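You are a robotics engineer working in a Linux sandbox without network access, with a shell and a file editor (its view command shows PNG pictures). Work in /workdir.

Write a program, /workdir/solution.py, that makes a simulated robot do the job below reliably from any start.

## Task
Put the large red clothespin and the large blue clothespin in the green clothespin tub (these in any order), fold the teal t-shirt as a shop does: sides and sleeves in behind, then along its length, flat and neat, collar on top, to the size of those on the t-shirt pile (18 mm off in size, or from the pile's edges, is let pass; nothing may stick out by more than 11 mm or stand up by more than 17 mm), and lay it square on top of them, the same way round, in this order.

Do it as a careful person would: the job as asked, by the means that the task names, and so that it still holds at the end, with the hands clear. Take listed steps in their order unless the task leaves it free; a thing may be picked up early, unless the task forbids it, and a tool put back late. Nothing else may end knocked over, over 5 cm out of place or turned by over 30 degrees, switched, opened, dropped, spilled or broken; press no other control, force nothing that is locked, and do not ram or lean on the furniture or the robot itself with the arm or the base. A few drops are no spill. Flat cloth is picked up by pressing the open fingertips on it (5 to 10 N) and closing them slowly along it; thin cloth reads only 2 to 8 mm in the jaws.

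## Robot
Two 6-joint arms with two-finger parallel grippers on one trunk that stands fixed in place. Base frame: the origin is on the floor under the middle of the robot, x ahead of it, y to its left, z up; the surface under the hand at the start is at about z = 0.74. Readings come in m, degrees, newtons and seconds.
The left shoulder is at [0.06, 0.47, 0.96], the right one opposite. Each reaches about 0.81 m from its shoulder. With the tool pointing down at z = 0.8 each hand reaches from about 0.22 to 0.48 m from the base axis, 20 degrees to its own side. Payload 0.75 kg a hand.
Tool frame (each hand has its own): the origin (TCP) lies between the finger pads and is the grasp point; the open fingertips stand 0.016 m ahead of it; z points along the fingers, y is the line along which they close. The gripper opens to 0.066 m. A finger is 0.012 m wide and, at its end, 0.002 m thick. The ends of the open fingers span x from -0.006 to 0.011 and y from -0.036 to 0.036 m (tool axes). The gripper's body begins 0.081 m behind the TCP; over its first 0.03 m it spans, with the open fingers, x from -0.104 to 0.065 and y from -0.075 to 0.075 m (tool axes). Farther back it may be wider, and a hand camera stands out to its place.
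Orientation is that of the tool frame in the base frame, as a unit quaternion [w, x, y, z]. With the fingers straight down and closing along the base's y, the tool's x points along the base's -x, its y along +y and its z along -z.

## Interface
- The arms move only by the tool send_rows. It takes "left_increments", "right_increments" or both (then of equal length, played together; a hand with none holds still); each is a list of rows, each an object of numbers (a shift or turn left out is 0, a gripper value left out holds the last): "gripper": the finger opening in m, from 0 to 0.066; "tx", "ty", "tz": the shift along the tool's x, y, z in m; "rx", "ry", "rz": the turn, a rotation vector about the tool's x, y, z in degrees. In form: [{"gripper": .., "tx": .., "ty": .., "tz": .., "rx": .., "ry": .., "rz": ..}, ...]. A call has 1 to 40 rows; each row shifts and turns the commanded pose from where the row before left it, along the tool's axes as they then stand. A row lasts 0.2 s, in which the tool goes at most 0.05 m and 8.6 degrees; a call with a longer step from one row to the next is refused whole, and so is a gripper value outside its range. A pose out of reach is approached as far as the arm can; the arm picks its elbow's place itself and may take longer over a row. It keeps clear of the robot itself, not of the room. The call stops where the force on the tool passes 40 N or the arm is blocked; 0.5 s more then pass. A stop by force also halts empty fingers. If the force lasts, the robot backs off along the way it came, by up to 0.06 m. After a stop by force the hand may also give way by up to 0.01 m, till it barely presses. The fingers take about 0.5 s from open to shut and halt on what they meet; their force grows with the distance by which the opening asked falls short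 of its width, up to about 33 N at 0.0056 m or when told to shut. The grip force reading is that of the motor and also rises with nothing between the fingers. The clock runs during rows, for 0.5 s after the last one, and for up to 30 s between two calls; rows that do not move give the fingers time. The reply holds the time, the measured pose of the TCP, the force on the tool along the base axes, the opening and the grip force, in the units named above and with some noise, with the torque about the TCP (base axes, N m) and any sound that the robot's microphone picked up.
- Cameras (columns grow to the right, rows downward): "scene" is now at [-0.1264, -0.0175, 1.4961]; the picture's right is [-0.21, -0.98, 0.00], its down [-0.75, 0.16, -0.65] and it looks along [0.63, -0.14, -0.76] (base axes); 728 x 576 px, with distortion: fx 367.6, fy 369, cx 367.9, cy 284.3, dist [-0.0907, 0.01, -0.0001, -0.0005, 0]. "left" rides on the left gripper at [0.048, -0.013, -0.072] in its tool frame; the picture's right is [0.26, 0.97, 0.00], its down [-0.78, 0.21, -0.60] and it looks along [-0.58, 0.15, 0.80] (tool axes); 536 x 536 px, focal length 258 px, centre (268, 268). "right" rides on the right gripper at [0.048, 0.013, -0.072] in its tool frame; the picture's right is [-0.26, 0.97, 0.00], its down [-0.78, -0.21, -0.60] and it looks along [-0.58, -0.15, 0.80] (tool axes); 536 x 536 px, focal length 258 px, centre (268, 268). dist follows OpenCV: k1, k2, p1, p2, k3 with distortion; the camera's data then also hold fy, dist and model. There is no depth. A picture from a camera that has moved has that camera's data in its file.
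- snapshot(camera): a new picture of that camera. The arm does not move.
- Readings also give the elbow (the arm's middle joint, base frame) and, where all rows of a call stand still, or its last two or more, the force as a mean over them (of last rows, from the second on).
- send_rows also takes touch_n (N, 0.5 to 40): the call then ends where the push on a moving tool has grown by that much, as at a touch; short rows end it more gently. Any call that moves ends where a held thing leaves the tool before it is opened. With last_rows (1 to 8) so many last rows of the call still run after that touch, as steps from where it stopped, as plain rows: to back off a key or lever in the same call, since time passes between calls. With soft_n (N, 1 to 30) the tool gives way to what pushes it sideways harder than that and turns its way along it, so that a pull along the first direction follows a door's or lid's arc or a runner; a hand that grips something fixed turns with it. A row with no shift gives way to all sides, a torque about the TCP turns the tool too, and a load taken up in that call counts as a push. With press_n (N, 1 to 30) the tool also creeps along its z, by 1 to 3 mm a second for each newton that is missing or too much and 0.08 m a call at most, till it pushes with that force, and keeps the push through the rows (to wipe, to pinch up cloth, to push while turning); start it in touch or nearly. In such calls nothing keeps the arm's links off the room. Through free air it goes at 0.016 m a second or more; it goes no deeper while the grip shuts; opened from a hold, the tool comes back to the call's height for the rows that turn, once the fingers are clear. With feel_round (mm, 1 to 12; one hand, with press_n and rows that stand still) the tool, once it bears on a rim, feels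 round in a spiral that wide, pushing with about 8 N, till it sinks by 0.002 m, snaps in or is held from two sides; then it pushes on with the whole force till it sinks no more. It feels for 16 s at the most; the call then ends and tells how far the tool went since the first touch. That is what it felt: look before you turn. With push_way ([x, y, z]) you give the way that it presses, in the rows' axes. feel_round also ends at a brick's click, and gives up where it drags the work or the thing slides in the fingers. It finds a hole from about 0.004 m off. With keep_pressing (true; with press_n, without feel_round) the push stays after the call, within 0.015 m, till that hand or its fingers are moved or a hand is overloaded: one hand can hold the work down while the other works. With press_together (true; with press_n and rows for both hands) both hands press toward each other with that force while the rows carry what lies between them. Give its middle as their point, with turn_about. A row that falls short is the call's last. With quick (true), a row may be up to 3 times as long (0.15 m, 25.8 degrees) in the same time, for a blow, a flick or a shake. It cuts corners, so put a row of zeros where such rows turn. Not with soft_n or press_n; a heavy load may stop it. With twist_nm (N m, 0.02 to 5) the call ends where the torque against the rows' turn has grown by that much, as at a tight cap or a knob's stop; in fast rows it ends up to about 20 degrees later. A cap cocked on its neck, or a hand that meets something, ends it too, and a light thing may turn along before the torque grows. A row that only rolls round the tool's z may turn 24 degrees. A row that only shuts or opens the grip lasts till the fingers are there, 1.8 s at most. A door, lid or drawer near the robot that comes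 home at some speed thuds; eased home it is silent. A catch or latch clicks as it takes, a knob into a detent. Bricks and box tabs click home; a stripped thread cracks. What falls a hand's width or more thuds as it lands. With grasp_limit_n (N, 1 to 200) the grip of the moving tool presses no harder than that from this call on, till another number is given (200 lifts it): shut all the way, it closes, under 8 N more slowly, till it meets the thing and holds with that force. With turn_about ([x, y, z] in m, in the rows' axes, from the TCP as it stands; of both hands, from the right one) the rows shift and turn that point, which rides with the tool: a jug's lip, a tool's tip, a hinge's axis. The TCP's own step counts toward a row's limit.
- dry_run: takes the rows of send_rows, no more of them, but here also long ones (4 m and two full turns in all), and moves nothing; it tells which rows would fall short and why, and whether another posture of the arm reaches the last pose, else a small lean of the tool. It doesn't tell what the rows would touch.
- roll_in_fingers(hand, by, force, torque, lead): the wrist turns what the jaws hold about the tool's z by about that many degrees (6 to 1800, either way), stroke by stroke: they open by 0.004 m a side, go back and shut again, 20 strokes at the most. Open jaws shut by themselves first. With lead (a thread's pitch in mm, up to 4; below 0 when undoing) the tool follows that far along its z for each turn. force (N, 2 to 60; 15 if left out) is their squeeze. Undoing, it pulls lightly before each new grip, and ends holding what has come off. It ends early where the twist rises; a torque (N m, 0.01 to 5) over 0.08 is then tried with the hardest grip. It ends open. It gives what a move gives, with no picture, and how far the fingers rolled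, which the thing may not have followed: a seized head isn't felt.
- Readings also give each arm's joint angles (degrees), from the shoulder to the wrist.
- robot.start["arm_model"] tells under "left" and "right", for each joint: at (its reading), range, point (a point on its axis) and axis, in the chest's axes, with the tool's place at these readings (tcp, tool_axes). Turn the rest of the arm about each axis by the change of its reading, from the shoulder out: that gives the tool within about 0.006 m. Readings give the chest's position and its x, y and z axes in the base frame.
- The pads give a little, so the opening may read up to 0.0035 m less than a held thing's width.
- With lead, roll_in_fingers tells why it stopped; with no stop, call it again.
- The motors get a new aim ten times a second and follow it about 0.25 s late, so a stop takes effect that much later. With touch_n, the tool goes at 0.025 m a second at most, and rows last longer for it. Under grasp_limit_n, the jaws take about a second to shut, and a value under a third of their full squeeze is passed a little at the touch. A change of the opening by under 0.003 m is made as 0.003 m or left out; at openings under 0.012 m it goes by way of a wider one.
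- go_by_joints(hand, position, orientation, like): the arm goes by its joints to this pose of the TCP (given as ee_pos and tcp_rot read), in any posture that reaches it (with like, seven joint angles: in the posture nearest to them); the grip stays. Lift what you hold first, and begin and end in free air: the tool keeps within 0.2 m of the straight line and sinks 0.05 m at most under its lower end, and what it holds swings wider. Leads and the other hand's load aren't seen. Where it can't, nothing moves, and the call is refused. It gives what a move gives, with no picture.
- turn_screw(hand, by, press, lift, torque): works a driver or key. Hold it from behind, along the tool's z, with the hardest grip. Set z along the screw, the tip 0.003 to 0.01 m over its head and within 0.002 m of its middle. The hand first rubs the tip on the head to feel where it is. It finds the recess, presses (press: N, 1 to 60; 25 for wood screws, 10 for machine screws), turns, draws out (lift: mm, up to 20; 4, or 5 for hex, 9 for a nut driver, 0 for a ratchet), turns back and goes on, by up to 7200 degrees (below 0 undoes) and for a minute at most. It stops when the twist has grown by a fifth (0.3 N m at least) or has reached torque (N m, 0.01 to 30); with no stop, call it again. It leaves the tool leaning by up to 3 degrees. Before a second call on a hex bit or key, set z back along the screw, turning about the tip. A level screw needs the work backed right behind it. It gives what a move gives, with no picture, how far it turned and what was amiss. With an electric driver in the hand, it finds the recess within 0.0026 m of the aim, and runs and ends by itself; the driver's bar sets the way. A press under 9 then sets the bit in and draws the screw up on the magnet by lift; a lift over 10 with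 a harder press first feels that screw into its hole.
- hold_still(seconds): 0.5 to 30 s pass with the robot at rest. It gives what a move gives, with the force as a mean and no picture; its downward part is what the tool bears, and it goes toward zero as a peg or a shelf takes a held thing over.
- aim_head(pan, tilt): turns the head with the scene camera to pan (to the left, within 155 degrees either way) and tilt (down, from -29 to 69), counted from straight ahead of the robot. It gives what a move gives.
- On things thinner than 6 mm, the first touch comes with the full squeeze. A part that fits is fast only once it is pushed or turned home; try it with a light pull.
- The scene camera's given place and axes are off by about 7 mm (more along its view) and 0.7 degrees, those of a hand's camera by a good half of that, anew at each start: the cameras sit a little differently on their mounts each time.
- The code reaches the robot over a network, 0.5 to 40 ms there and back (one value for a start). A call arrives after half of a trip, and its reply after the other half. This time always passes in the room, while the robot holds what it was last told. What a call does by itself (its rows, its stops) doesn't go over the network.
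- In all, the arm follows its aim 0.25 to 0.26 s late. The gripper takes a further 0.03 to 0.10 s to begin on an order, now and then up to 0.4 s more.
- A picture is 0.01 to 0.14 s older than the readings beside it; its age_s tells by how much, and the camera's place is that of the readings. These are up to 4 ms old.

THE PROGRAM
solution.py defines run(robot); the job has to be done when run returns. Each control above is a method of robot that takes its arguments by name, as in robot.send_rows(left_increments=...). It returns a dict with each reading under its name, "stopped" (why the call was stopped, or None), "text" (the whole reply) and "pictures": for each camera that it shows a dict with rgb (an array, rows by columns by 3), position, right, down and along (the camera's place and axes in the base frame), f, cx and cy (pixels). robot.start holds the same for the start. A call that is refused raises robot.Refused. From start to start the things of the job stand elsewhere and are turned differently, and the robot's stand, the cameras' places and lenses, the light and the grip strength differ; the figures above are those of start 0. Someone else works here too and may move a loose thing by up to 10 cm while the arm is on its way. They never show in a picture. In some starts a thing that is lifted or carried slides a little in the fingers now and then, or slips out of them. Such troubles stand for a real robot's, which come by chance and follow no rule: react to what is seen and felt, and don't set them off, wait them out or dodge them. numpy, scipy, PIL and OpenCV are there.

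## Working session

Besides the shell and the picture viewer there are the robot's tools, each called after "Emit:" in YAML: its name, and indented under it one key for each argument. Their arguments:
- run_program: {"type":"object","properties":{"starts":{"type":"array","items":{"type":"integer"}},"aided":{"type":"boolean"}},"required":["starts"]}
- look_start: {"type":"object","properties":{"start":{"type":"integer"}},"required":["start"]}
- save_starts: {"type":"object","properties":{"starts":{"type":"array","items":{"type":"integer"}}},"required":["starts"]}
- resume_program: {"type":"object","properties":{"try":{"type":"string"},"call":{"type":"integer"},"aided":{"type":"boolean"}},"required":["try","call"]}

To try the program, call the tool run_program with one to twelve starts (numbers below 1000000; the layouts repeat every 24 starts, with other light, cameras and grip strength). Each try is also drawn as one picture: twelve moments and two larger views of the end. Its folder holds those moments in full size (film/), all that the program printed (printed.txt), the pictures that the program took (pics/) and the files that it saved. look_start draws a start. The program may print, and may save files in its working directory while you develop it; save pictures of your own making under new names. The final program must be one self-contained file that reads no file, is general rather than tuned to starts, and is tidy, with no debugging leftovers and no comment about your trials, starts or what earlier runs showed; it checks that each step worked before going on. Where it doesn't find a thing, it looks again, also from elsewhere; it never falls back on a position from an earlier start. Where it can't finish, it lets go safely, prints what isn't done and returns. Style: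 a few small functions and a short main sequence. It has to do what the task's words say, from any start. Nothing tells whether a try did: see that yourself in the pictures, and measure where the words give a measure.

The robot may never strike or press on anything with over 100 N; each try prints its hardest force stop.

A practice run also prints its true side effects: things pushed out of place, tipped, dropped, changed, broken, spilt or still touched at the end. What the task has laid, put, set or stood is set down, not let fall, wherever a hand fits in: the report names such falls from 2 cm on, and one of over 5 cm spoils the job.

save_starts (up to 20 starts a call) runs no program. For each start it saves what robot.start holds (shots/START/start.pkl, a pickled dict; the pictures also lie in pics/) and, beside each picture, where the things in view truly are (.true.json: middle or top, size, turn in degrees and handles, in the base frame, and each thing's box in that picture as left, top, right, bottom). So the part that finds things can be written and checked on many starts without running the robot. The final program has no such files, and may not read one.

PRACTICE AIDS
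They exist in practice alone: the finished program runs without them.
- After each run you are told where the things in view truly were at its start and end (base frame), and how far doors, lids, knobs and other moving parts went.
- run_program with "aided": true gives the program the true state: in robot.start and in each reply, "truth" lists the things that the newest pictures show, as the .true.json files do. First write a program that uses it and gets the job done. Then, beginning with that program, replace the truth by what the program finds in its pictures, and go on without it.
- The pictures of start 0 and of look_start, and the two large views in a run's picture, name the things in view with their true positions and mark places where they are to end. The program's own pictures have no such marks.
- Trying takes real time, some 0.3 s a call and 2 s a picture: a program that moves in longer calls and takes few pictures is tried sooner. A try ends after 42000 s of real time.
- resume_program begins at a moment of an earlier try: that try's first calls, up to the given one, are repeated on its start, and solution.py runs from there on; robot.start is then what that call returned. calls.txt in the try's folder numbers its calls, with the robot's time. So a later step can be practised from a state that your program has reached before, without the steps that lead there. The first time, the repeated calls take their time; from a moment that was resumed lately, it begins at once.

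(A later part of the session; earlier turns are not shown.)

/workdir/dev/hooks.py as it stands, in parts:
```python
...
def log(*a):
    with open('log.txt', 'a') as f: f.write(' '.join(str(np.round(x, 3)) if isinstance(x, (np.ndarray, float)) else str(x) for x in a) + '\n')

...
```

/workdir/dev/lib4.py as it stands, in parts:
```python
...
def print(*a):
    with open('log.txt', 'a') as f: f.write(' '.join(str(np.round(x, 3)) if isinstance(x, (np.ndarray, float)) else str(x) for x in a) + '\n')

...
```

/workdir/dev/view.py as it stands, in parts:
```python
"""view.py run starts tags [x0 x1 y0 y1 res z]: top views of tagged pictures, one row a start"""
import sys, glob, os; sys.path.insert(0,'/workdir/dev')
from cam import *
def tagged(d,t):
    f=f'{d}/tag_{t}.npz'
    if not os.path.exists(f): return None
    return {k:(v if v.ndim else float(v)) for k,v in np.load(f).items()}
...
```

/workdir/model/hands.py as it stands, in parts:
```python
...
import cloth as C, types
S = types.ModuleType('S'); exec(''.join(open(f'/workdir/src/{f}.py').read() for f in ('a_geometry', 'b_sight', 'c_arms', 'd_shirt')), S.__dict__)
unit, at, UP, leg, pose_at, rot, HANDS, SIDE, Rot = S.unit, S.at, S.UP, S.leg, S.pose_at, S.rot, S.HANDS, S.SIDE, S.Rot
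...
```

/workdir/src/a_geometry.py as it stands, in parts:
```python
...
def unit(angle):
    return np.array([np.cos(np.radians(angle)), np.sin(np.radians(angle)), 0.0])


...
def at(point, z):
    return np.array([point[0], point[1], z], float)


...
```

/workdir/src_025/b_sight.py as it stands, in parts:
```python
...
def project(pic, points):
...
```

```bash
cd /workdir; cat > /tmp/g.py <<'E'
import re,sys,glob,numpy as np
U=lambda a:np.array([np.cos(np.radians(a)),np.sin(np.radians(a))])
run=sys.argv[1]
def trials(s):
    L=open(f'/workdir/runs/{run}_start{s}/log.txt').read()
    for m in re.finditer(r'TRIAL (\w) (\S+) (\[.*?\])',L):
        n,a,c=m[1],float(m[2]),np.array(eval(m[3]))[:2]; rest=L[m.end():]; F=lambda p:(np.array(p)[...,:2]-c)@np.c_[U(a),U(a+90)]*1000
        st={k:eval(re.search(rf'STAGE {n}{k} (.*)',rest)[1]) for k in 'hpmcu' if re.search(rf'STAGE {n}{k} ',rest)}
        tr={}
        b=re.findall(r'snap scene \S+ own=(\[\[.*?\]\]) neck=(\[.*?\])',L[:m.start()])[-1]; tr['h']=F(eval(b[0])+[eval(b[1])])
        for k in 'pmcu':
            q=re.search(rf'snap scene {n}{k}S own=(\[\[.*?\]\]) neck=(\[.*?\])',rest)
            if q: tr[k]=F(eval(q[1])+[eval(q[2])])
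        yield n,a,c,st,tr
if __name__=='__main__':
  for s in (0,1,3,4,5,6,7,10,15,16,17,23):
    for n,a,c,st,tr in trials(s):
        print(s,n,'uL',[round(st[k]['left']['tip'][0]) for k in st],'uR',[round(st[k]['right']['tip'][0]) for k in st],'w',st['c']['left']['w'],st['c']['right']['w'],'Fz',st['p']['left']['F'][2],st['p']['right']['F'][2],end=' | ')
        for k in 'pmcu':
            d=tr[k]-tr['h']; print(k,'hem',np.round(d[:2].mean(0)).astype(int),'neck',np.round(d[4]).astype(int),end=' ')
        print()
E
python3 /tmp/g.py 026
```

```text
0 A uL [-2, 0, 3, 5, 4] uR [7, 2, 0, -2, 7] w 0.0065 0.0058 Fz 14.4 9.4 | p hem [0 0] neck [-1 -1] m hem [12  8] neck [-15  -9] c hem [22 15] neck [-26 -12] u hem [59 -1] neck [-52   2] 
1 A uL [-2, -1, 4, 5, 0] uR [8, 3, 1, 0, 4] w 0.0067 0.0077 Fz 16.6 8.9 | p hem [1 1] neck [-3 -3] m hem [14  9] neck [-15 -15] c hem [27 16] neck [-26 -17] u hem [60 12] neck [-52   5] 
1 F uL [-6, 1, 4, 4, 0] uR [4, -2, -4, -5, 4] w 0.0065 0.0055 Fz 12.8 11.9 | p hem [4 3] neck [-2 -5] m hem [18 11] neck [-15 -14] c hem [27 17] neck [-25 -21] u hem [66 16] neck [-53   3] 
3 A uL [-10, -5, -1, 0, -5] uR [7, 0, -3, -4, 4] w 0.0084 0.0063 Fz 13.2 11.1 | p hem [2 2] neck [-4 -2] m hem [13  9] neck [-9 -1] c hem [23 13] neck [-21  -1] u hem [53  8] neck [-53   6] 
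3 B uL [-11, -2, 3, 4, -4] uR [6, -5, -6, -8, 4] w 0.0064 0.0063 Fz 20.3 10.4 | p hem [4 3] neck [-6 -7] m hem [17  9] neck [-13 -14] c hem [25 17] neck [-28 -25] u hem [60 17] neck [-61  -4] 
3 C uL [-5, -2, -2, -2, -2] uR [4, 2, 1, 1, 7] w 0.0078 0.0085 Fz 9.1 6.9 | p hem [0 0] neck [-1  0] m hem [7 5] neck [-15  -3] c hem [15 11] neck [-23  -7] u hem [50 15] neck [-54   0] 
3 D uL [-6, -6, -4, -1, -1] uR [7, 3, 0, -1, 8] w 0.0062 0.0077 Fz 14.4 9.9 | p hem [0 1] neck [-2 -2] m hem [10  7] neck [-16  -8] c hem [20 15] neck [-29 -19] u hem [58 17] neck [-58 -12] 
3 F uL [-4, -3, 0, 0, -1] uR [6, 2, 0, -1, 8] w 0.0064 0.0083 Fz 14.2 8.1 | p hem [0 0] neck [-1 -1] m hem [12  8] neck [-14  -5] c hem [23 15] neck [-24 -15] u hem [57 13] neck [-53  -4] 
4 A uL [-4, 0, 4, 5, 4] uR [6, 4, 2, 3, 5] w 0.0066 0.0056 Fz 18.7 6.9 | p hem [1 2] neck [-2 -2] m hem [14 12] neck [-15  -8] c hem [26 19] neck [-25 -12] u hem [60  6] neck [-56  -3] 
4 B uL [-4, 1, 4, 8, 0] uR [10, 4, 0, -1, 4] w 0.0064 0.0064 Fz 24.8 12.0 | p hem [3 4] neck [-1 -3] m hem [15 12] neck [-12 -17] c hem [30 17] neck [-24 -26] u hem [63  0] neck [-63 -15] 
4 C uL [2, 1, 1, 3, 3] uR [7, 4, 3, 3, 4] w 0.0061 0.0067 Fz 16.4 2.7 | p hem [ 0 -1] neck [0 0] m hem [14  2] neck [-17   8] c hem [26  0] neck [-25   2] u hem [66 -9] neck [-60   7] 
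5 A uL [-8, -6, -2, -1, -6] uR [5, 2, -1, -2, 4] w 0.0066 0.0059 Fz 9.2 10.1 | p hem [0 0] neck [-4 -2] m hem [15  9] neck [-18  -9] c hem [26 18] neck [-26 -12] u hem [59 15] neck [-60   7] 
5 B uL [-8, -2, 1, 2, -4] uR [6, -2, -6, -6, 4] w 0.0068 0.0062 Fz 16.5 13.6 | p hem [3 6] neck [-5 -5] m hem [15 16] neck [-19 -14] c hem [27 25] neck [-29 -21] u hem [62 21] neck [-68  -9] 
5 F uL [-3, -1, 1, 3, 2] uR [7, 1, -3, -4, 7] w 0.0062 0.0064 Fz 9.6 9.6 | p hem [1 2] neck [-3 -3] m hem [13  9] neck [-15  -8] c hem [25 16] neck [-27 -22] u hem [65 19] neck [-56   2] 
6 A uL [-6, 2, 6, 7, 2] uR [8, 4, 1, -1, 5] w 0.0049 0.0084 Fz 13.1 10.3 | p hem [4 3] neck [-3 -3] m hem [13  9] neck [-15 -14] c hem [26 15] neck [-24 -17] u hem [56 11] neck [-55  -8] 
6 B uL [-3, 6, 12, 12, 4] uR [8, -4, -6, -6, 6] w 0.0061 0.0057 Fz 23.0 15.7 | p hem [5 7] neck [-6 -9] m hem [16 14] neck [-20 -22] c hem [28 15] neck [-33 -32] u hem [58  2] neck [-55 -13] 
6 C uL [4, 1, 4, 3, 0] uR [3, 2, 2, 1, 7] w 0.0053 0.0061 Fz 13.5 7.5 | p hem [0 0] neck [0 0] m hem [9 9] neck [-12  -4] c hem [19 12] neck [-25 -10] u hem [55 18] neck [-59  -7] 
6 D uL [-6, 0, 5, 9, 2] uR [7, 2, -1, -2, 8] w 0.008 0.0061 Fz 13.3 10.7 | p hem [3 3] neck [-1 -4] m hem [7 4] neck [-14 -15] c hem [18  4] neck [-28 -27] u hem [46 -2] neck [-49 -20] 
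6 F uL [1, 2, 6, 8, 5] uR [10, -1, -4, -6, 7] w 0.0046 0.0057 Fz 14.6 12.1 | p hem [1 0] neck [-2 -3] m hem [7 3] neck [-13 -13] c hem [16  7] neck [-24 -20] u hem [49 -3] neck [-48  -9] 
7 A uL [-4, 0, 0, 2, 3] uR [6, 2, 0, -1, 3] w 0.0067 0.0081 Fz 10.3 8.8 | p hem [3 3] neck [-2 -4] m hem [12  8] neck [-13 -11] c hem [24 15] neck [-26 -13] u hem [66 18] neck [-60   0] 
7 B uL [-4, 0, 4, 6, 2] uR [6, -2, -4, -5, 5] w 0.007 0.0065 Fz 20.3 13.9 | p hem [2 2] neck [-4 -7] m hem [14 10] neck [-16 -16] c hem [30 16] neck [-28 -19] u hem [67 17] neck [-57   0] 
10 A uL [-4, 1, 6, 7, 0] uR [8, 1, 0, -3, 8] w 0.0071 0.0068 Fz 18.0 8.1 | p hem [2 2] neck [-3 -3] m hem [13  8] neck [-12 -15] c hem [31 14] neck [-27 -30] u hem [62  7] neck [-58 -21] 
10 B uL [-6, 3, 10, 11, -2] uR [7, -2, -5, -5, 2] w 0.0078 0.0085 Fz 22.0 14.7 | p hem [4 6] neck [-2 -7] m hem [20 18] neck [-12 -22] c hem [33 24] neck [-26 -33] u hem [62  5] neck [-61 -24] 
10 C uL [-3, 0, 3, 5, 2] uR [1, 2, 2, 1, 5] w 0.0065 0.0071 Fz 14.2 4.4 | p hem [ 5 -3] neck [-3 -6] m hem [14 -2] neck [-10  -6] c hem [27  0] neck [-24 -15] u hem [ 62 -14] neck [-66 -18] 
10 D uL [-5, 0, 5, 7, -1] uR [7, 2, -1, -2, 4] w 0.0068 0.0061 Fz 17.4 8.9 | p hem [2 1] neck [ 0 -2] m hem [15  7] neck [-11 -15] c hem [25 15] neck [-22 -21] u hem [58 -4] neck [-57 -15] 
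10 F uL [-5, 1, 7, 8, 0] uR [5, 1, -1, -2, 7] w 0.0068 0.0065 Fz 15.4 7.8 | p hem [3 2] neck [-1 -1] m hem [14  7] neck [-11 -15] c hem [28 15] neck [-21 -23] u hem [62  2] neck [-58  -8] 
15 A uL [-6, 2, 5, 5, 1] uR [7, 3, 0, -2, 5] w 0.0072 0.0068 Fz 17.3 8.2 | p hem [7 5] neck [-1 -4] m hem [14  9] neck [-13 -16] c hem [25 16] neck [-22 -23] u hem [59  3] neck [-47  -5] 
15 B uL [-4, 2, 7, 9, 0] uR [7, -1, -2, -4, 2] w 0.0076 0.0068 Fz 25.4 12.0 | p hem [4 6] neck [-2 -6] m hem [15 12] neck [-15 -20] c hem [26 14] neck [-26 -29] u hem [56 -3] neck [-61 -23] 
15 C uL [-3, 1, 4, 4, 2] uR [2, 3, 2, 1, 4] w 0.0061 0.0084 Fz 15.7 4.9 | p hem [0 1] neck [0 0] m hem [12 10] neck [-10  -4] c hem [22  9] neck [-20  -7] u hem [62  3] neck [-55   3] 
15 F uL [-4, 2, 5, 6, 2] uR [7, 4, 2, 0, 9] w 0.0076 0.0068 Fz 17.9 9.9 | p hem [2 3] neck [-1 -3] m hem [15 10] neck [-12 -12] c hem [27 10] neck [-26 -22] u hem [66 -1] neck [-53   0] 
16 A uL [-5, -3, 0, 2, 2] uR [7, 1, -3, -4, 7] w 0.0064 0.0058 Fz 9.8 11.0 | p hem [1 0] neck [-3 -3] m hem [12  9] neck [-14 -11] c hem [23 16] neck [-24 -25] u hem [57 31] neck [-51   2] 
16 B uL [-3, 1, 3, 5, 0] uR [5, -3, -6, -8, 6] w 0.0067 0.0072 Fz 18.6 17.0 | p hem [2 1] neck [-5 -6] m hem [12  8] neck [-19 -11] c hem [25 16] neck [-26 -16] u hem [60 16] neck [-58  11] 
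16 F uL [-4, -4, -1, 1, -1] uR [7, 3, -1, -3, 6] w 0.0072 0.0067 Fz 11.0 10.8 | p hem [0 0] neck [-2 -2] m hem [13  9] neck [-15  -9] c hem [25 19] neck [-26 -18] u hem [64 27] neck [-58  -5] 
17 A uL [-9, -4, 0, 0, -4] uR [5, -2, -2, -3, 5] w 0.0047 0.0065 Fz 12.1 7.3 | p hem [1 0] neck [-2 -5] m hem [11  0] neck [-13 -12] c hem [23  1] neck [-20 -16] u hem [56 -7] neck [-49 -11] 
17 B uL [-7, -3, 2, 3, -2] uR [5, -1, -4, -4, 3] w 0.0065 0.0059 Fz 22.2 13.2 | p hem [2 1] neck [-2 -4] m hem [15  6] neck [-14  -9] c hem [26 11] neck [-24 -20] u hem [58  4] neck [-57 -27] 
23 A uL [-3, -1, 2, 2, 2] uR [6, 2, -1, -1, 8] w 0.0072 0.0064 Fz 14.7 9.7 | p hem [1 2] neck [-1 -2] m hem [17 14] neck [-15  -6] c hem [25 17] neck [-21 -10] u hem [66  6] neck [-46   4] 
23 F uL [-6, 0, 4, 6, -3] uR [12, 5, 2, 2, 14] w 0.0067 0.0075 Fz 17.8 8.5 | p hem [5 6] neck [ 0 -2] m hem [19 13] neck [-10 -17] c hem [31 16] neck [-20 -20] u hem [60 -2] neck [-49   0] 
```

```bash
cd /workdir; cat > /tmp/g2.py <<'E'
import sys; sys.argv=['', '026']; sys.path.insert(0,'/tmp')
from g import *
def rigid(A,B):
    a,b=A.mean(0),B.mean(0); H=(A-a).T@(B-b); t=np.arctan2(H[0,1]-H[1,0],H[0,0]+H[1,1]); R=np.array([[np.cos(t),-np.sin(t)],[np.sin(t),np.cos(t)]])
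    return np.degrees(t),lambda p:(np.array(p)-a)@R.T+b
for s in (0,1,3,4,5,6,7,10,15,16,17,23):
    L=open(f'/workdir/runs/026_start{s}/log.txt').read()
    for n,a,c,st,tr in trials(s):
        du=lambda k: st[k]['left']['tip'][0]-st[k]['right']['tip'][0]; sp=st['c']['left']['tip'][1]-st['c']['right']['tip'][1]
        out=f"{s:2} {n} span {sp:.0f} du h {du('h'):5.1f} p {du('p'):5.1f} c {du('c'):5.1f} u {du('u'):5.1f}"
        for k in 'cu':
            th,fh=rigid(tr['h'][:2],tr[k][:2]); tc,fc=rigid(tr['h'][2:],tr[k][2:])
            out+=f" | {k}: rot hem {th:5.1f} col {tc:5.1f}"
            if k=='c': r=np.degrees(((tr[k]-tr['h'])[4,1]-(tr[k]-tr['h'])[:2,1].mean())/420); out+=f" all {r:5.1f} mat {du('c')+np.radians(r)*sp:5.1f}"
            else: out+=f" off {(fc([60,0])-fh([-60,0]))[1]:5.1f}"
        if n=='F':
            m=re.search(r'snap scene end0 own=(\[\[.*?\]\]) neck=(\[.*?\])',L); P=eval(re.search(r'PILE end0 (.*)',L)[1]); A=P['orange'][1]+90; cc=np.array(P['orange'][0][:2])
            F=lambda p:np.round((np.array(p)[...,:2]-cc)@np.c_[U(A),U(A+90)]*1000).astype(int); H=F(eval(m[1]))[:2]; N=F(eval(m[2]))
            out+=f"  SKEW {N[1]-H[:,1].mean():.0f} hem {H.tolist()} neck {N}"
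        print(out)
E
python3 /tmp/g2.py; COLS=6 python3 dev/pk.py 026 1,3,5,6,10,15,16,23 end0,end1,end2
```

```text
 0 A span 98 du h  -8.8 p  -2.3 c   7.7 u  -3.2 | c: rot hem -12.9 col  -4.5 all  -3.7 mat   1.4 | u: rot hem  -6.2 col   0.6 off  23.8
 1 A span 98 du h  -9.5 p  -4.1 c   4.9 u  -3.5 | c: rot hem -11.7 col  -7.7 all  -4.5 mat  -2.7 | u: rot hem  -9.3 col   0.8 off  21.7
 1 F span 100 du h  -9.3 p   3.0 c   9.1 u  -4.0 | c: rot hem -12.5 col  -8.1 all  -5.2 mat  -0.1 | u: rot hem  -8.4 col   2.0 off  11.7  SKEW 0 hem [[112, 51], [126, -54]] neck [109  -1]
 3 A span 96 du h -16.5 p  -5.2 c   4.1 u  -8.8 | c: rot hem  -6.7 col  -0.4 all  -1.9 mat   0.9 | u: rot hem  -0.7 col   6.4 off -16.5
 3 B span 98 du h -17.2 p   3.1 c  12.4 u  -7.5 | c: rot hem  -8.8 col  -9.2 all  -5.7 mat   2.6 | u: rot hem  -5.7 col   3.1 off -10.0
 3 C span 96 du h  -8.6 p  -4.7 c  -3.0 u  -8.7 | c: rot hem  -6.1 col  -2.3 all  -2.4 mat  -7.1 | u: rot hem  -5.2 col   6.4 off -15.0
 3 D span 95 du h -13.1 p  -8.5 c  -0.3 u  -8.7 | c: rot hem  -4.8 col  -6.4 all  -4.6 mat  -8.0 | u: rot hem   0.2 col  -2.1 off -22.0
 3 F span 95 du h -10.3 p  -5.3 c   1.3 u  -8.7 | c: rot hem  -5.8 col  -6.1 all  -4.2 mat  -5.7 | u: rot hem  -1.5 col   2.3 off -16.2  SKEW -12 hem [[91, 27], [137, -35]] neck [ 99 -16]
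 4 A span 100 du h -10.1 p  -4.6 c   2.7 u  -1.4 | c: rot hem -10.8 col  -4.1 all  -4.2 mat  -4.7 | u: rot hem  -4.5 col  -1.1 off  11.3
 4 B span 102 du h -13.9 p  -2.8 c   8.3 u  -3.8 | c: rot hem  -6.7 col -11.8 all  -5.9 mat  -2.2 | u: rot hem   0.2 col  -9.2 off  11.0
 4 C span 100 du h  -5.4 p  -3.1 c   0.5 u  -0.8 | c: rot hem  -1.9 col   0.6 all   0.3 mat   1.1 | u: rot hem   4.3 col   5.9 off -11.6
 5 A span 98 du h -13.1 p  -7.6 c   0.9 u -10.1 | c: rot hem  -8.4 col  -5.1 all  -4.0 mat  -6.0 | u: rot hem  -6.1 col   5.5 off  -2.3
 5 B span 97 du h -13.3 p  -0.4 c   8.3 u  -7.6 | c: rot hem -10.3 col  -8.1 all  -6.3 mat  -2.3 | u: rot hem  -4.4 col   1.2 off -16.1
 5 F span 97 du h -10.2 p  -2.2 c   6.4 u  -4.4 | c: rot hem -13.2 col  -8.4 all  -5.1 mat  -2.3 | u: rot hem  -9.3 col   3.2 off   6.0  SKEW -44 hem [[127, 44], [132, -11]] neck [104 -27]
 6 A span 97 du h -13.3 p  -1.9 c   7.9 u  -3.0 | c: rot hem  -4.9 col  -6.6 all  -4.3 mat   0.6 | u: rot hem  -0.8 col  -2.2 off  -9.3
 6 B span 94 du h -10.3 p   9.5 c  18.5 u  -1.9 | c: rot hem  -8.2 col -12.8 all  -6.3 mat   8.1 | u: rot hem  -0.7 col  -4.5 off   1.3
 6 C span 97 du h   0.7 p  -0.7 c   1.5 u  -7.2 | c: rot hem  -5.3 col  -2.6 all  -3.0 mat  -3.7 | u: rot hem  -2.4 col   1.2 off -18.5
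 6 D span 96 du h -13.1 p  -2.0 c  11.0 u  -6.1 | c: rot hem   0.7 col  -9.5 all  -4.2 mat   4.0 | u: rot hem  10.7 col  -5.2 off -32.5
 6 F span 100 du h  -8.7 p   2.6 c  13.1 u  -1.7 | c: rot hem  -3.5 col  -7.7 all  -3.7 mat   6.5 | u: rot hem   2.6 col   1.4 off -17.5  SKEW -9 hem [[125, 27], [137, -67]] neck [100 -29]
 7 A span 95 du h  -9.4 p  -2.7 c   2.7 u  -0.7 | c: rot hem -17.3 col  -5.0 all  -3.8 mat  -3.6 | u: rot hem -17.0 col   1.5 off  34.4
 7 B span 96 du h  -9.9 p   1.7 c  11.4 u  -2.5 | c: rot hem -16.2 col  -8.6 all  -4.8 mat   3.4 | u: rot hem  -8.9 col   0.8 off  14.8
10 A span 100 du h -11.3 p   0.3 c  10.3 u  -7.7 | c: rot hem -14.6 col -12.2 all  -6.0 mat  -0.2 | u: rot hem  -7.6 col  -7.1 off  18.1
10 B span 99 du h -13.2 p   5.3 c  16.3 u  -3.3 | c: rot hem -13.5 col -12.7 all  -7.7 mat   2.9 | u: rot hem  -6.7 col  -5.2 off  10.2
10 C span 102 du h  -4.0 p  -1.5 c   3.9 u  -3.6 | c: rot hem  -3.0 col  -4.1 all  -2.1 mat   0.2 | u: rot hem   2.7 col  -1.1 off  -6.4
10 D span 101 du h -12.1 p  -2.6 c   9.1 u  -4.7 | c: rot hem -16.7 col  -7.9 all  -5.0 mat   0.3 | u: rot hem  -7.4 col  -4.7 off  27.3
10 F span 100 du h  -9.8 p   0.2 c  10.7 u  -6.7 | c: rot hem  -6.8 col  -8.8 all  -5.1 mat   1.7 | u: rot hem  -1.8 col  -1.6 off   2.6  SKEW -52 hem [[136, 79], [116, -18]] neck [ 98 -22]
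15 A span 100 du h -12.9 p  -0.7 c   7.3 u  -4.0 | c: rot hem -12.6 col -10.4 all  -5.2 mat  -1.8 | u: rot hem  -8.3 col  -5.7 off  32.7
15 B span 98 du h -10.6 p   3.2 c  12.8 u  -2.6 | c: rot hem -12.2 col -12.7 all  -5.9 mat   2.6 | u: rot hem  -4.0 col -10.5 off  22.7
15 C span 99 du h  -5.4 p  -1.6 c   3.4 u  -1.4 | c: rot hem  -4.4 col  -3.2 all  -2.3 mat  -0.5 | u: rot hem   1.4 col   0.8 off  -6.2
15 F span 100 du h -10.4 p  -3.0 c   6.2 u  -6.6 | c: rot hem  -7.4 col -11.0 all  -4.4 mat  -1.5 | u: rot hem  -3.2 col  -0.9 off  15.9  SKEW 16 hem [[88, 33], [104, -66]] neck [81  0]
16 A span 94 du h -11.8 p  -3.9 c   5.5 u  -4.9 | c: rot hem  -8.0 col  -9.9 all  -5.5 mat  -3.6 | u: rot hem  -8.4 col  -2.2 off   3.8
16 B span 94 du h  -8.3 p   3.8 c  12.9 u  -5.7 | c: rot hem -10.3 col  -9.4 all  -4.3 mat   5.9 | u: rot hem  -8.6 col   3.8 off  14.3
16 F span 93 du h -10.9 p  -6.5 c   3.9 u  -6.3 | c: rot hem  -6.0 col  -9.2 all  -5.0 mat  -4.3 | u: rot hem  -4.8 col  -1.0 off -12.8  SKEW -70 hem [[118, 83], [140, -76]] neck [ 92 -66]
17 A span 101 du h -14.6 p  -2.9 c   3.1 u  -8.4 | c: rot hem  -8.4 col  -7.4 all  -2.4 mat  -1.1 | u: rot hem  -3.8 col  -7.1 off  24.3
17 B span 100 du h -11.6 p  -2.4 c   6.6 u  -5.5 | c: rot hem  -7.1 col -10.9 all  -4.2 mat  -0.7 | u: rot hem  -3.1 col -11.4 off   9.6
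23 A span 102 du h  -8.8 p  -3.0 c   2.9 u  -5.9 | c: rot hem  -7.5 col  -5.0 all  -3.7 mat  -3.6 | u: rot hem   0.2 col  -1.8 off   2.7
23 F span 98 du h -18.3 p  -4.7 c   4.1 u -17.4 | c: rot hem  -6.7 col  -7.7 all  -5.0 mat  -4.5 | u: rot hem   7.2 col   1.1 off -22.9  SKEW -23 hem [[127, 30], [111, -20]] neck [114 -18]
```

View /tmp/m.png

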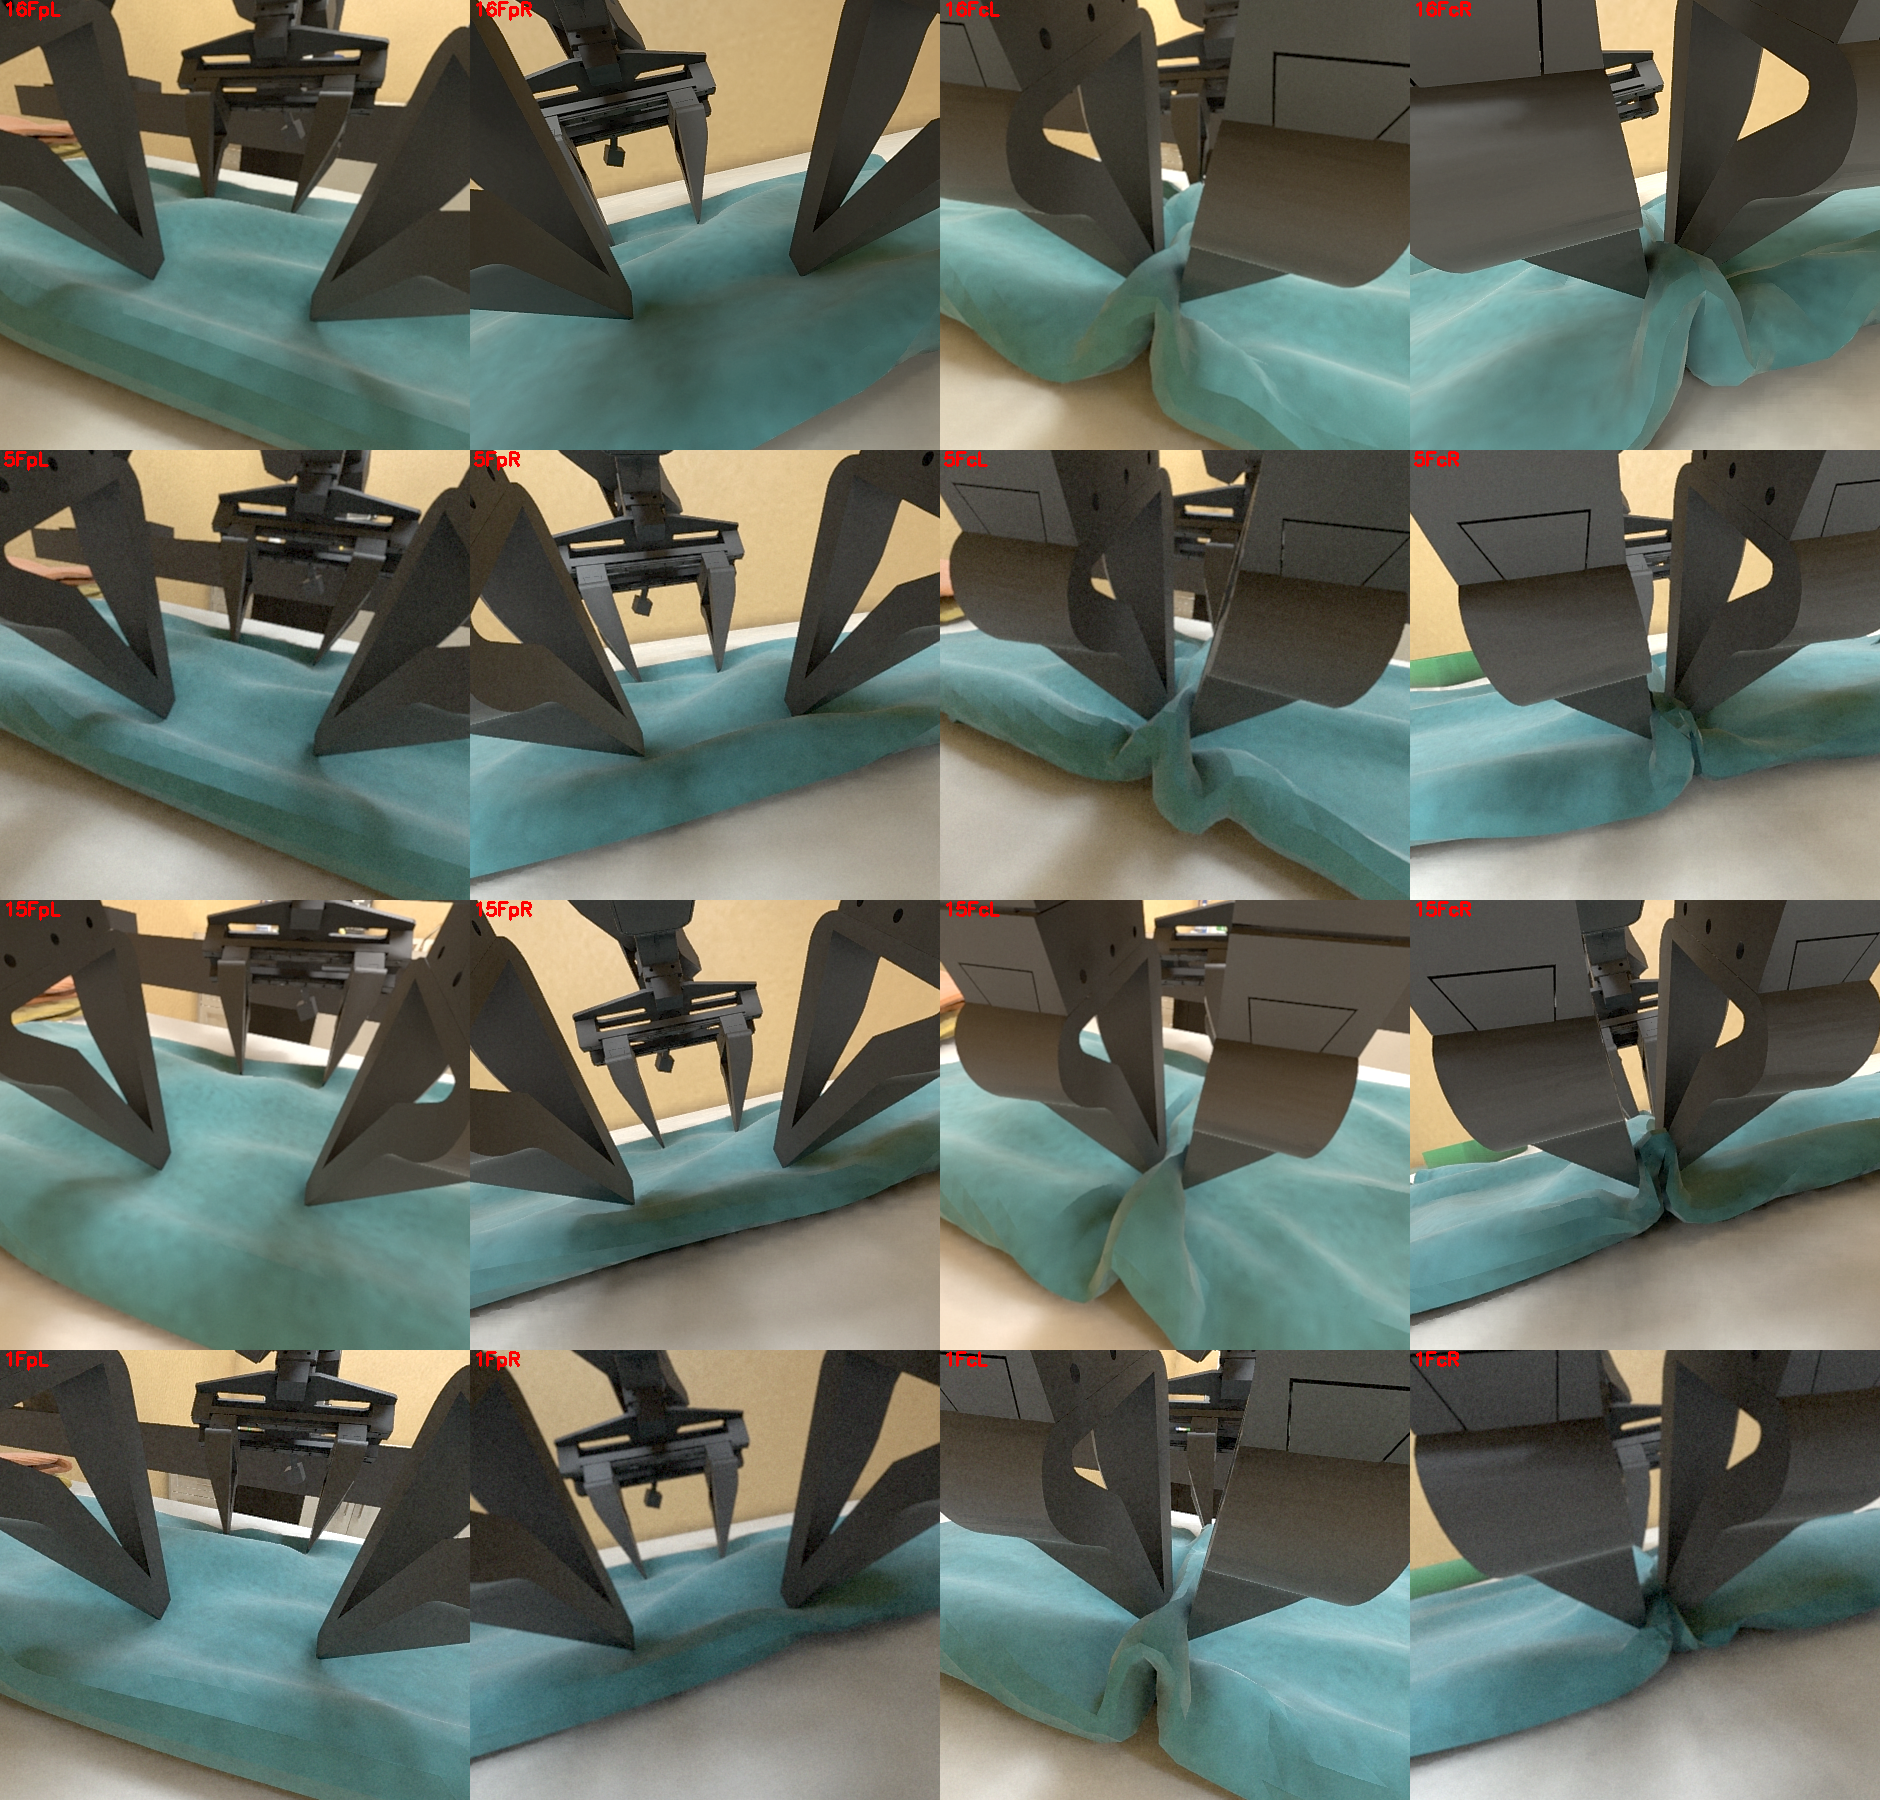

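```bash
cd /workdir; cat > /tmp/v1.py <<'E'
import sys; sys.path.insert(0,'/workdir/dev')
from view import *
rows=[]
for s,n in ((16,'F'),(5,'F'),(15,'F'),(1,'F')):
    ims=[]
    for t in ('pL','pR','cL','cR'):
        p=tagged(f'/workdir/runs/026_start{s}',n+t); im=p['rgb'][::-1,::-1,::-1].astype(np.float32); im=np.clip((im/255)**0.7*290,0,255).astype(np.uint8)[30:480,30:500].copy()
        cv2.putText(im,f'{s}{n}{t}',(3,15),0,0.6,(0,0,255),2); ims.append(im)
    rows.append(np.hstack(ims))
cv2.imwrite('/tmp/m.png',np.vstack(rows))
E
python3 /tmp/v1.py
```

```text
(no output)
```

View /tmp/m.png

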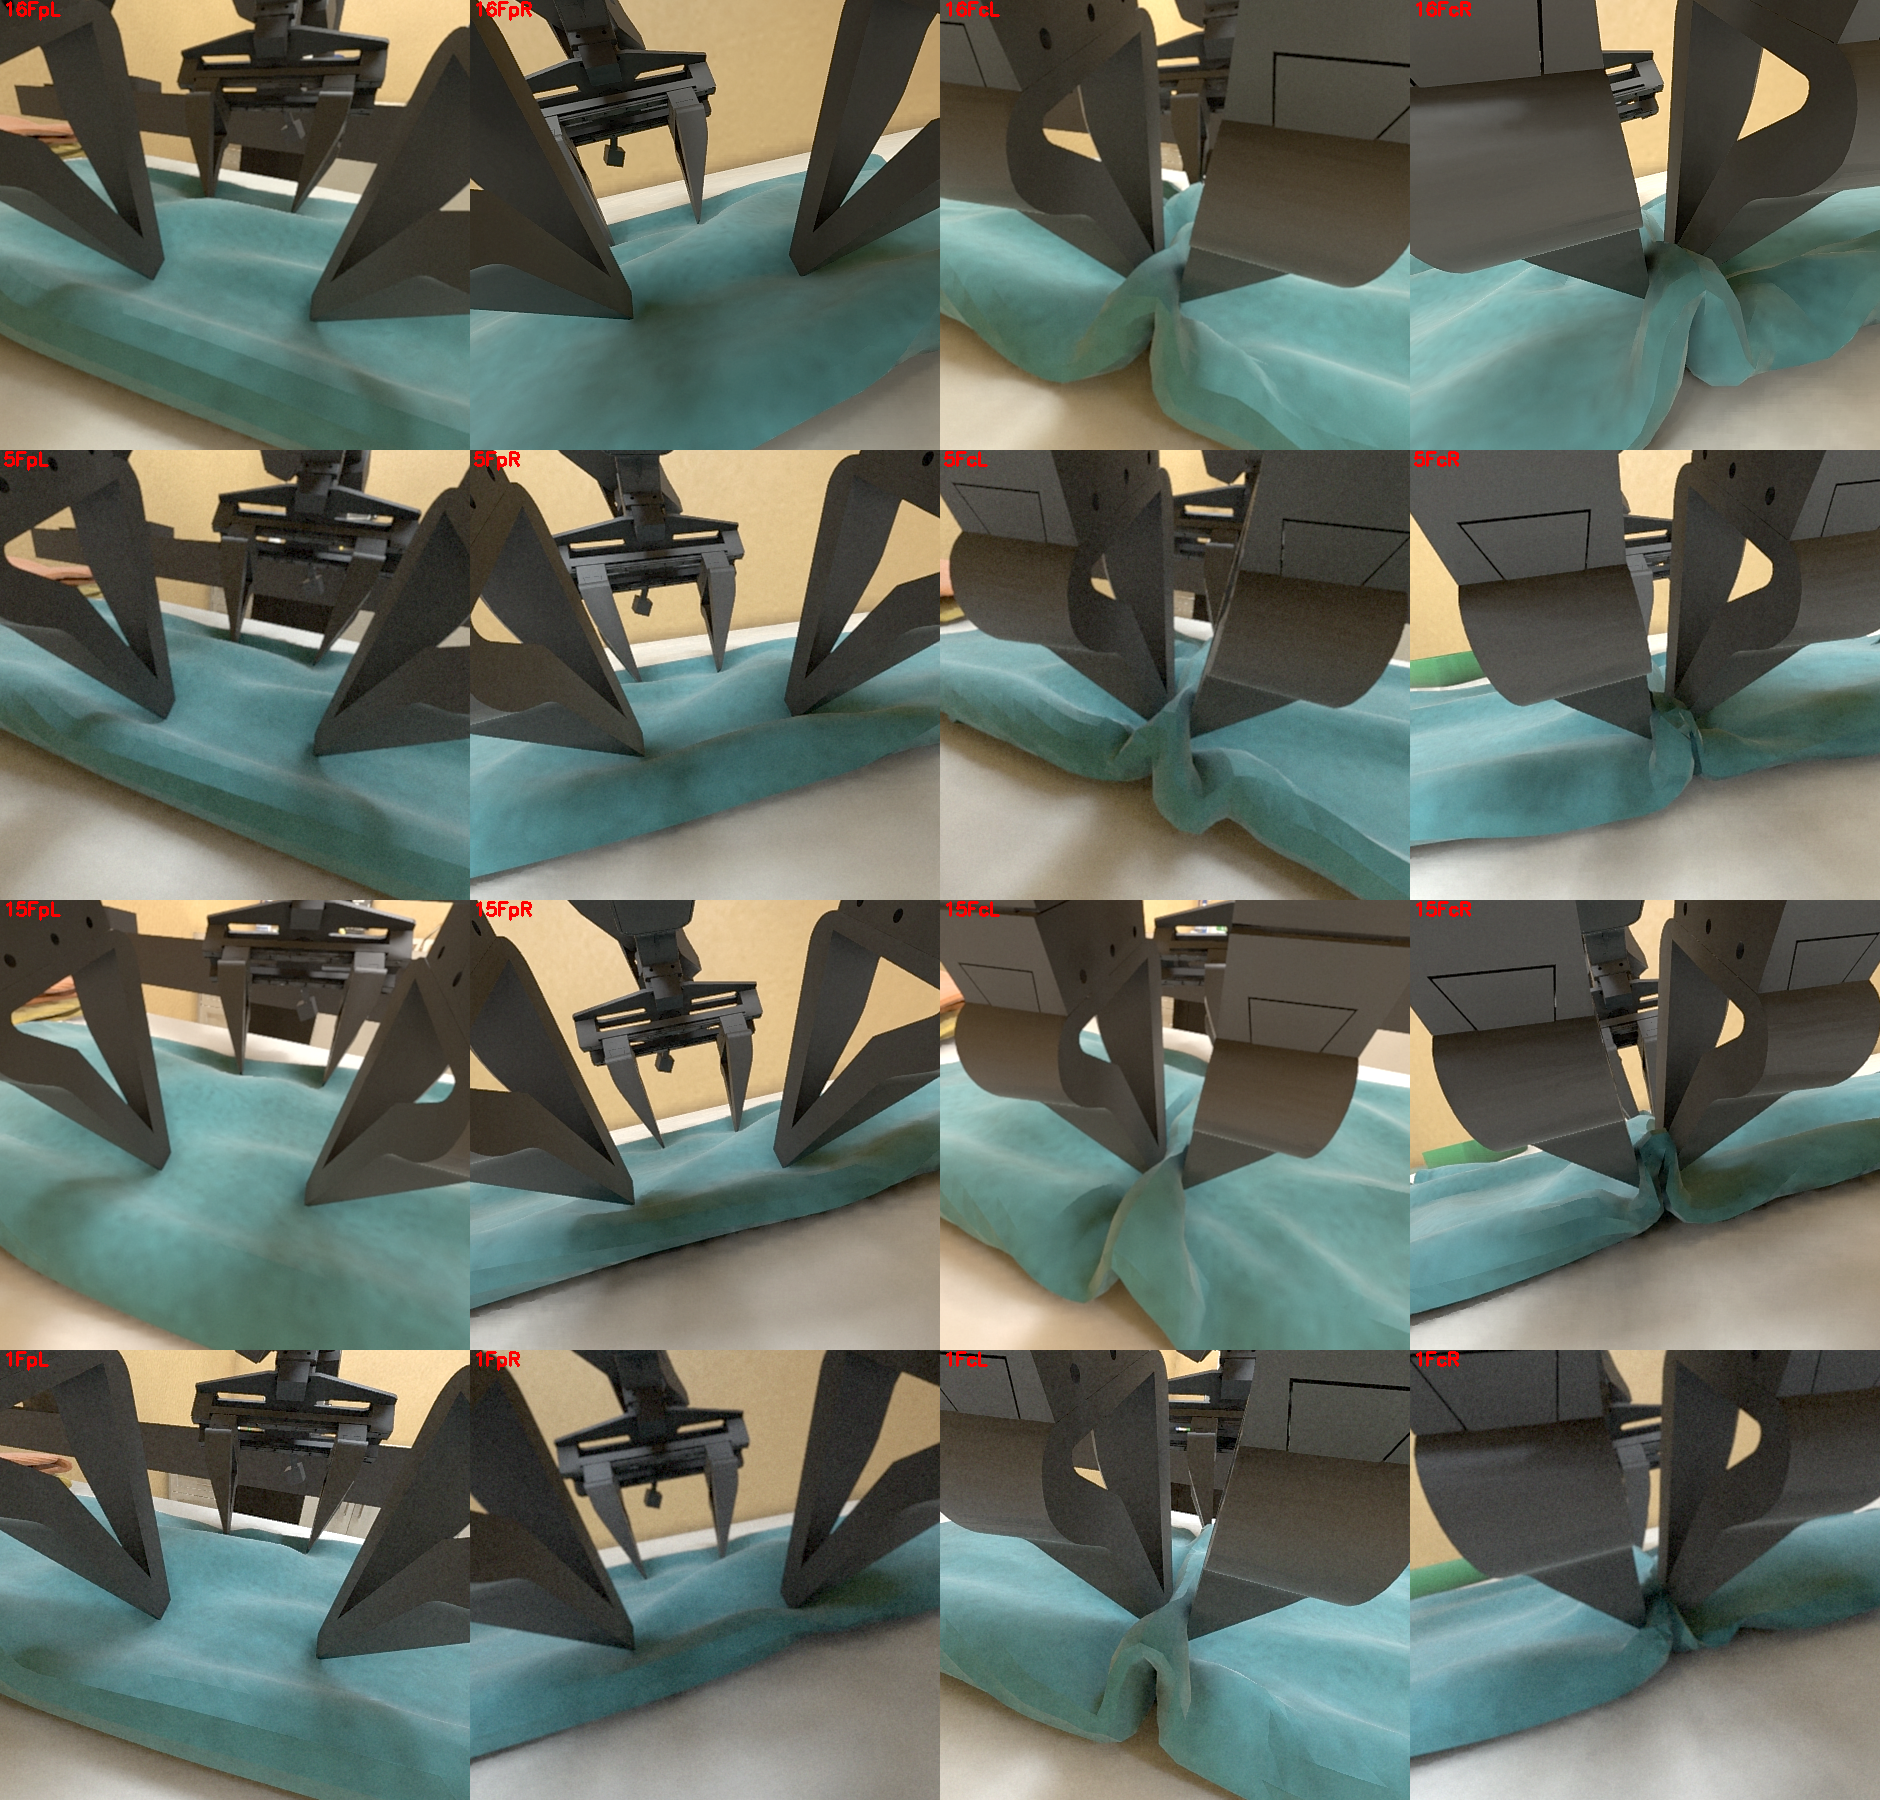

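```bash
cd /workdir; cat > /tmp/v2.py <<'E'
import sys; sys.argv=['','026']; sys.path[:0]=['/workdir/dev','/tmp']
from view import *
import types,g
S=types.ModuleType('S'); exec(''.join(open(f'/workdir/src/{f}.py').read() for f in ('a_geometry','b_sight')),S.__dict__)
ims=[]
for s in (1,3,5,6,10,15,16,23):
    n,a,c,st,tr=[t for t in g.trials(s) if t[0]=='F'][0]; u,v=S.unit(a),S.unit(a+90)
    for h,o in (('left','right'),('right','left')):
        p=tagged(f'/workdir/runs/026_start{s}','Fh'+h[0].upper()); im=np.clip((p['rgb'][:,:,::-1]/255)**0.7*290,0,255).astype(np.uint8).copy()
        for hh,col in ((h,(0,255,0)),(o,(0,0,255))):
            t=np.array(st['h'][hh]['tip'])/1000; P=S.at(c,0)+u*t[0]+v*t[1]+S.UP*t[2]; y=np.array(st['h'][hh]['y'])@[u,v,S.UP]
            for k in (-1,1): cv2.circle(im,tuple(S.project(p,P+y*k*0.031).astype(int)),3,col,-1)
        for k in (-1,1):
            for q in S.project(p,S.at(c,0.743)+v*k*0.0985+np.linspace(-0.2,0.2,41)[:,None]*u): 
                if abs(q).max()<2000: cv2.circle(im,tuple(q.astype(int)),1,(255,0,255),-1)
        im=cv2.resize(im[::-1,::-1],(460,460),interpolation=cv2.INTER_AREA); cv2.putText(im,f'{s}{h[0]}',(3,15),0,0.6,(0,0,255),2); ims.append(im)
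cv2.imwrite('/tmp/m.png',np.vstack([np.hstack(ims[k:k+4]) for k in range(0,len(ims),4)]))
E
python3 /tmp/v2.py
```

```text
(no output)
```

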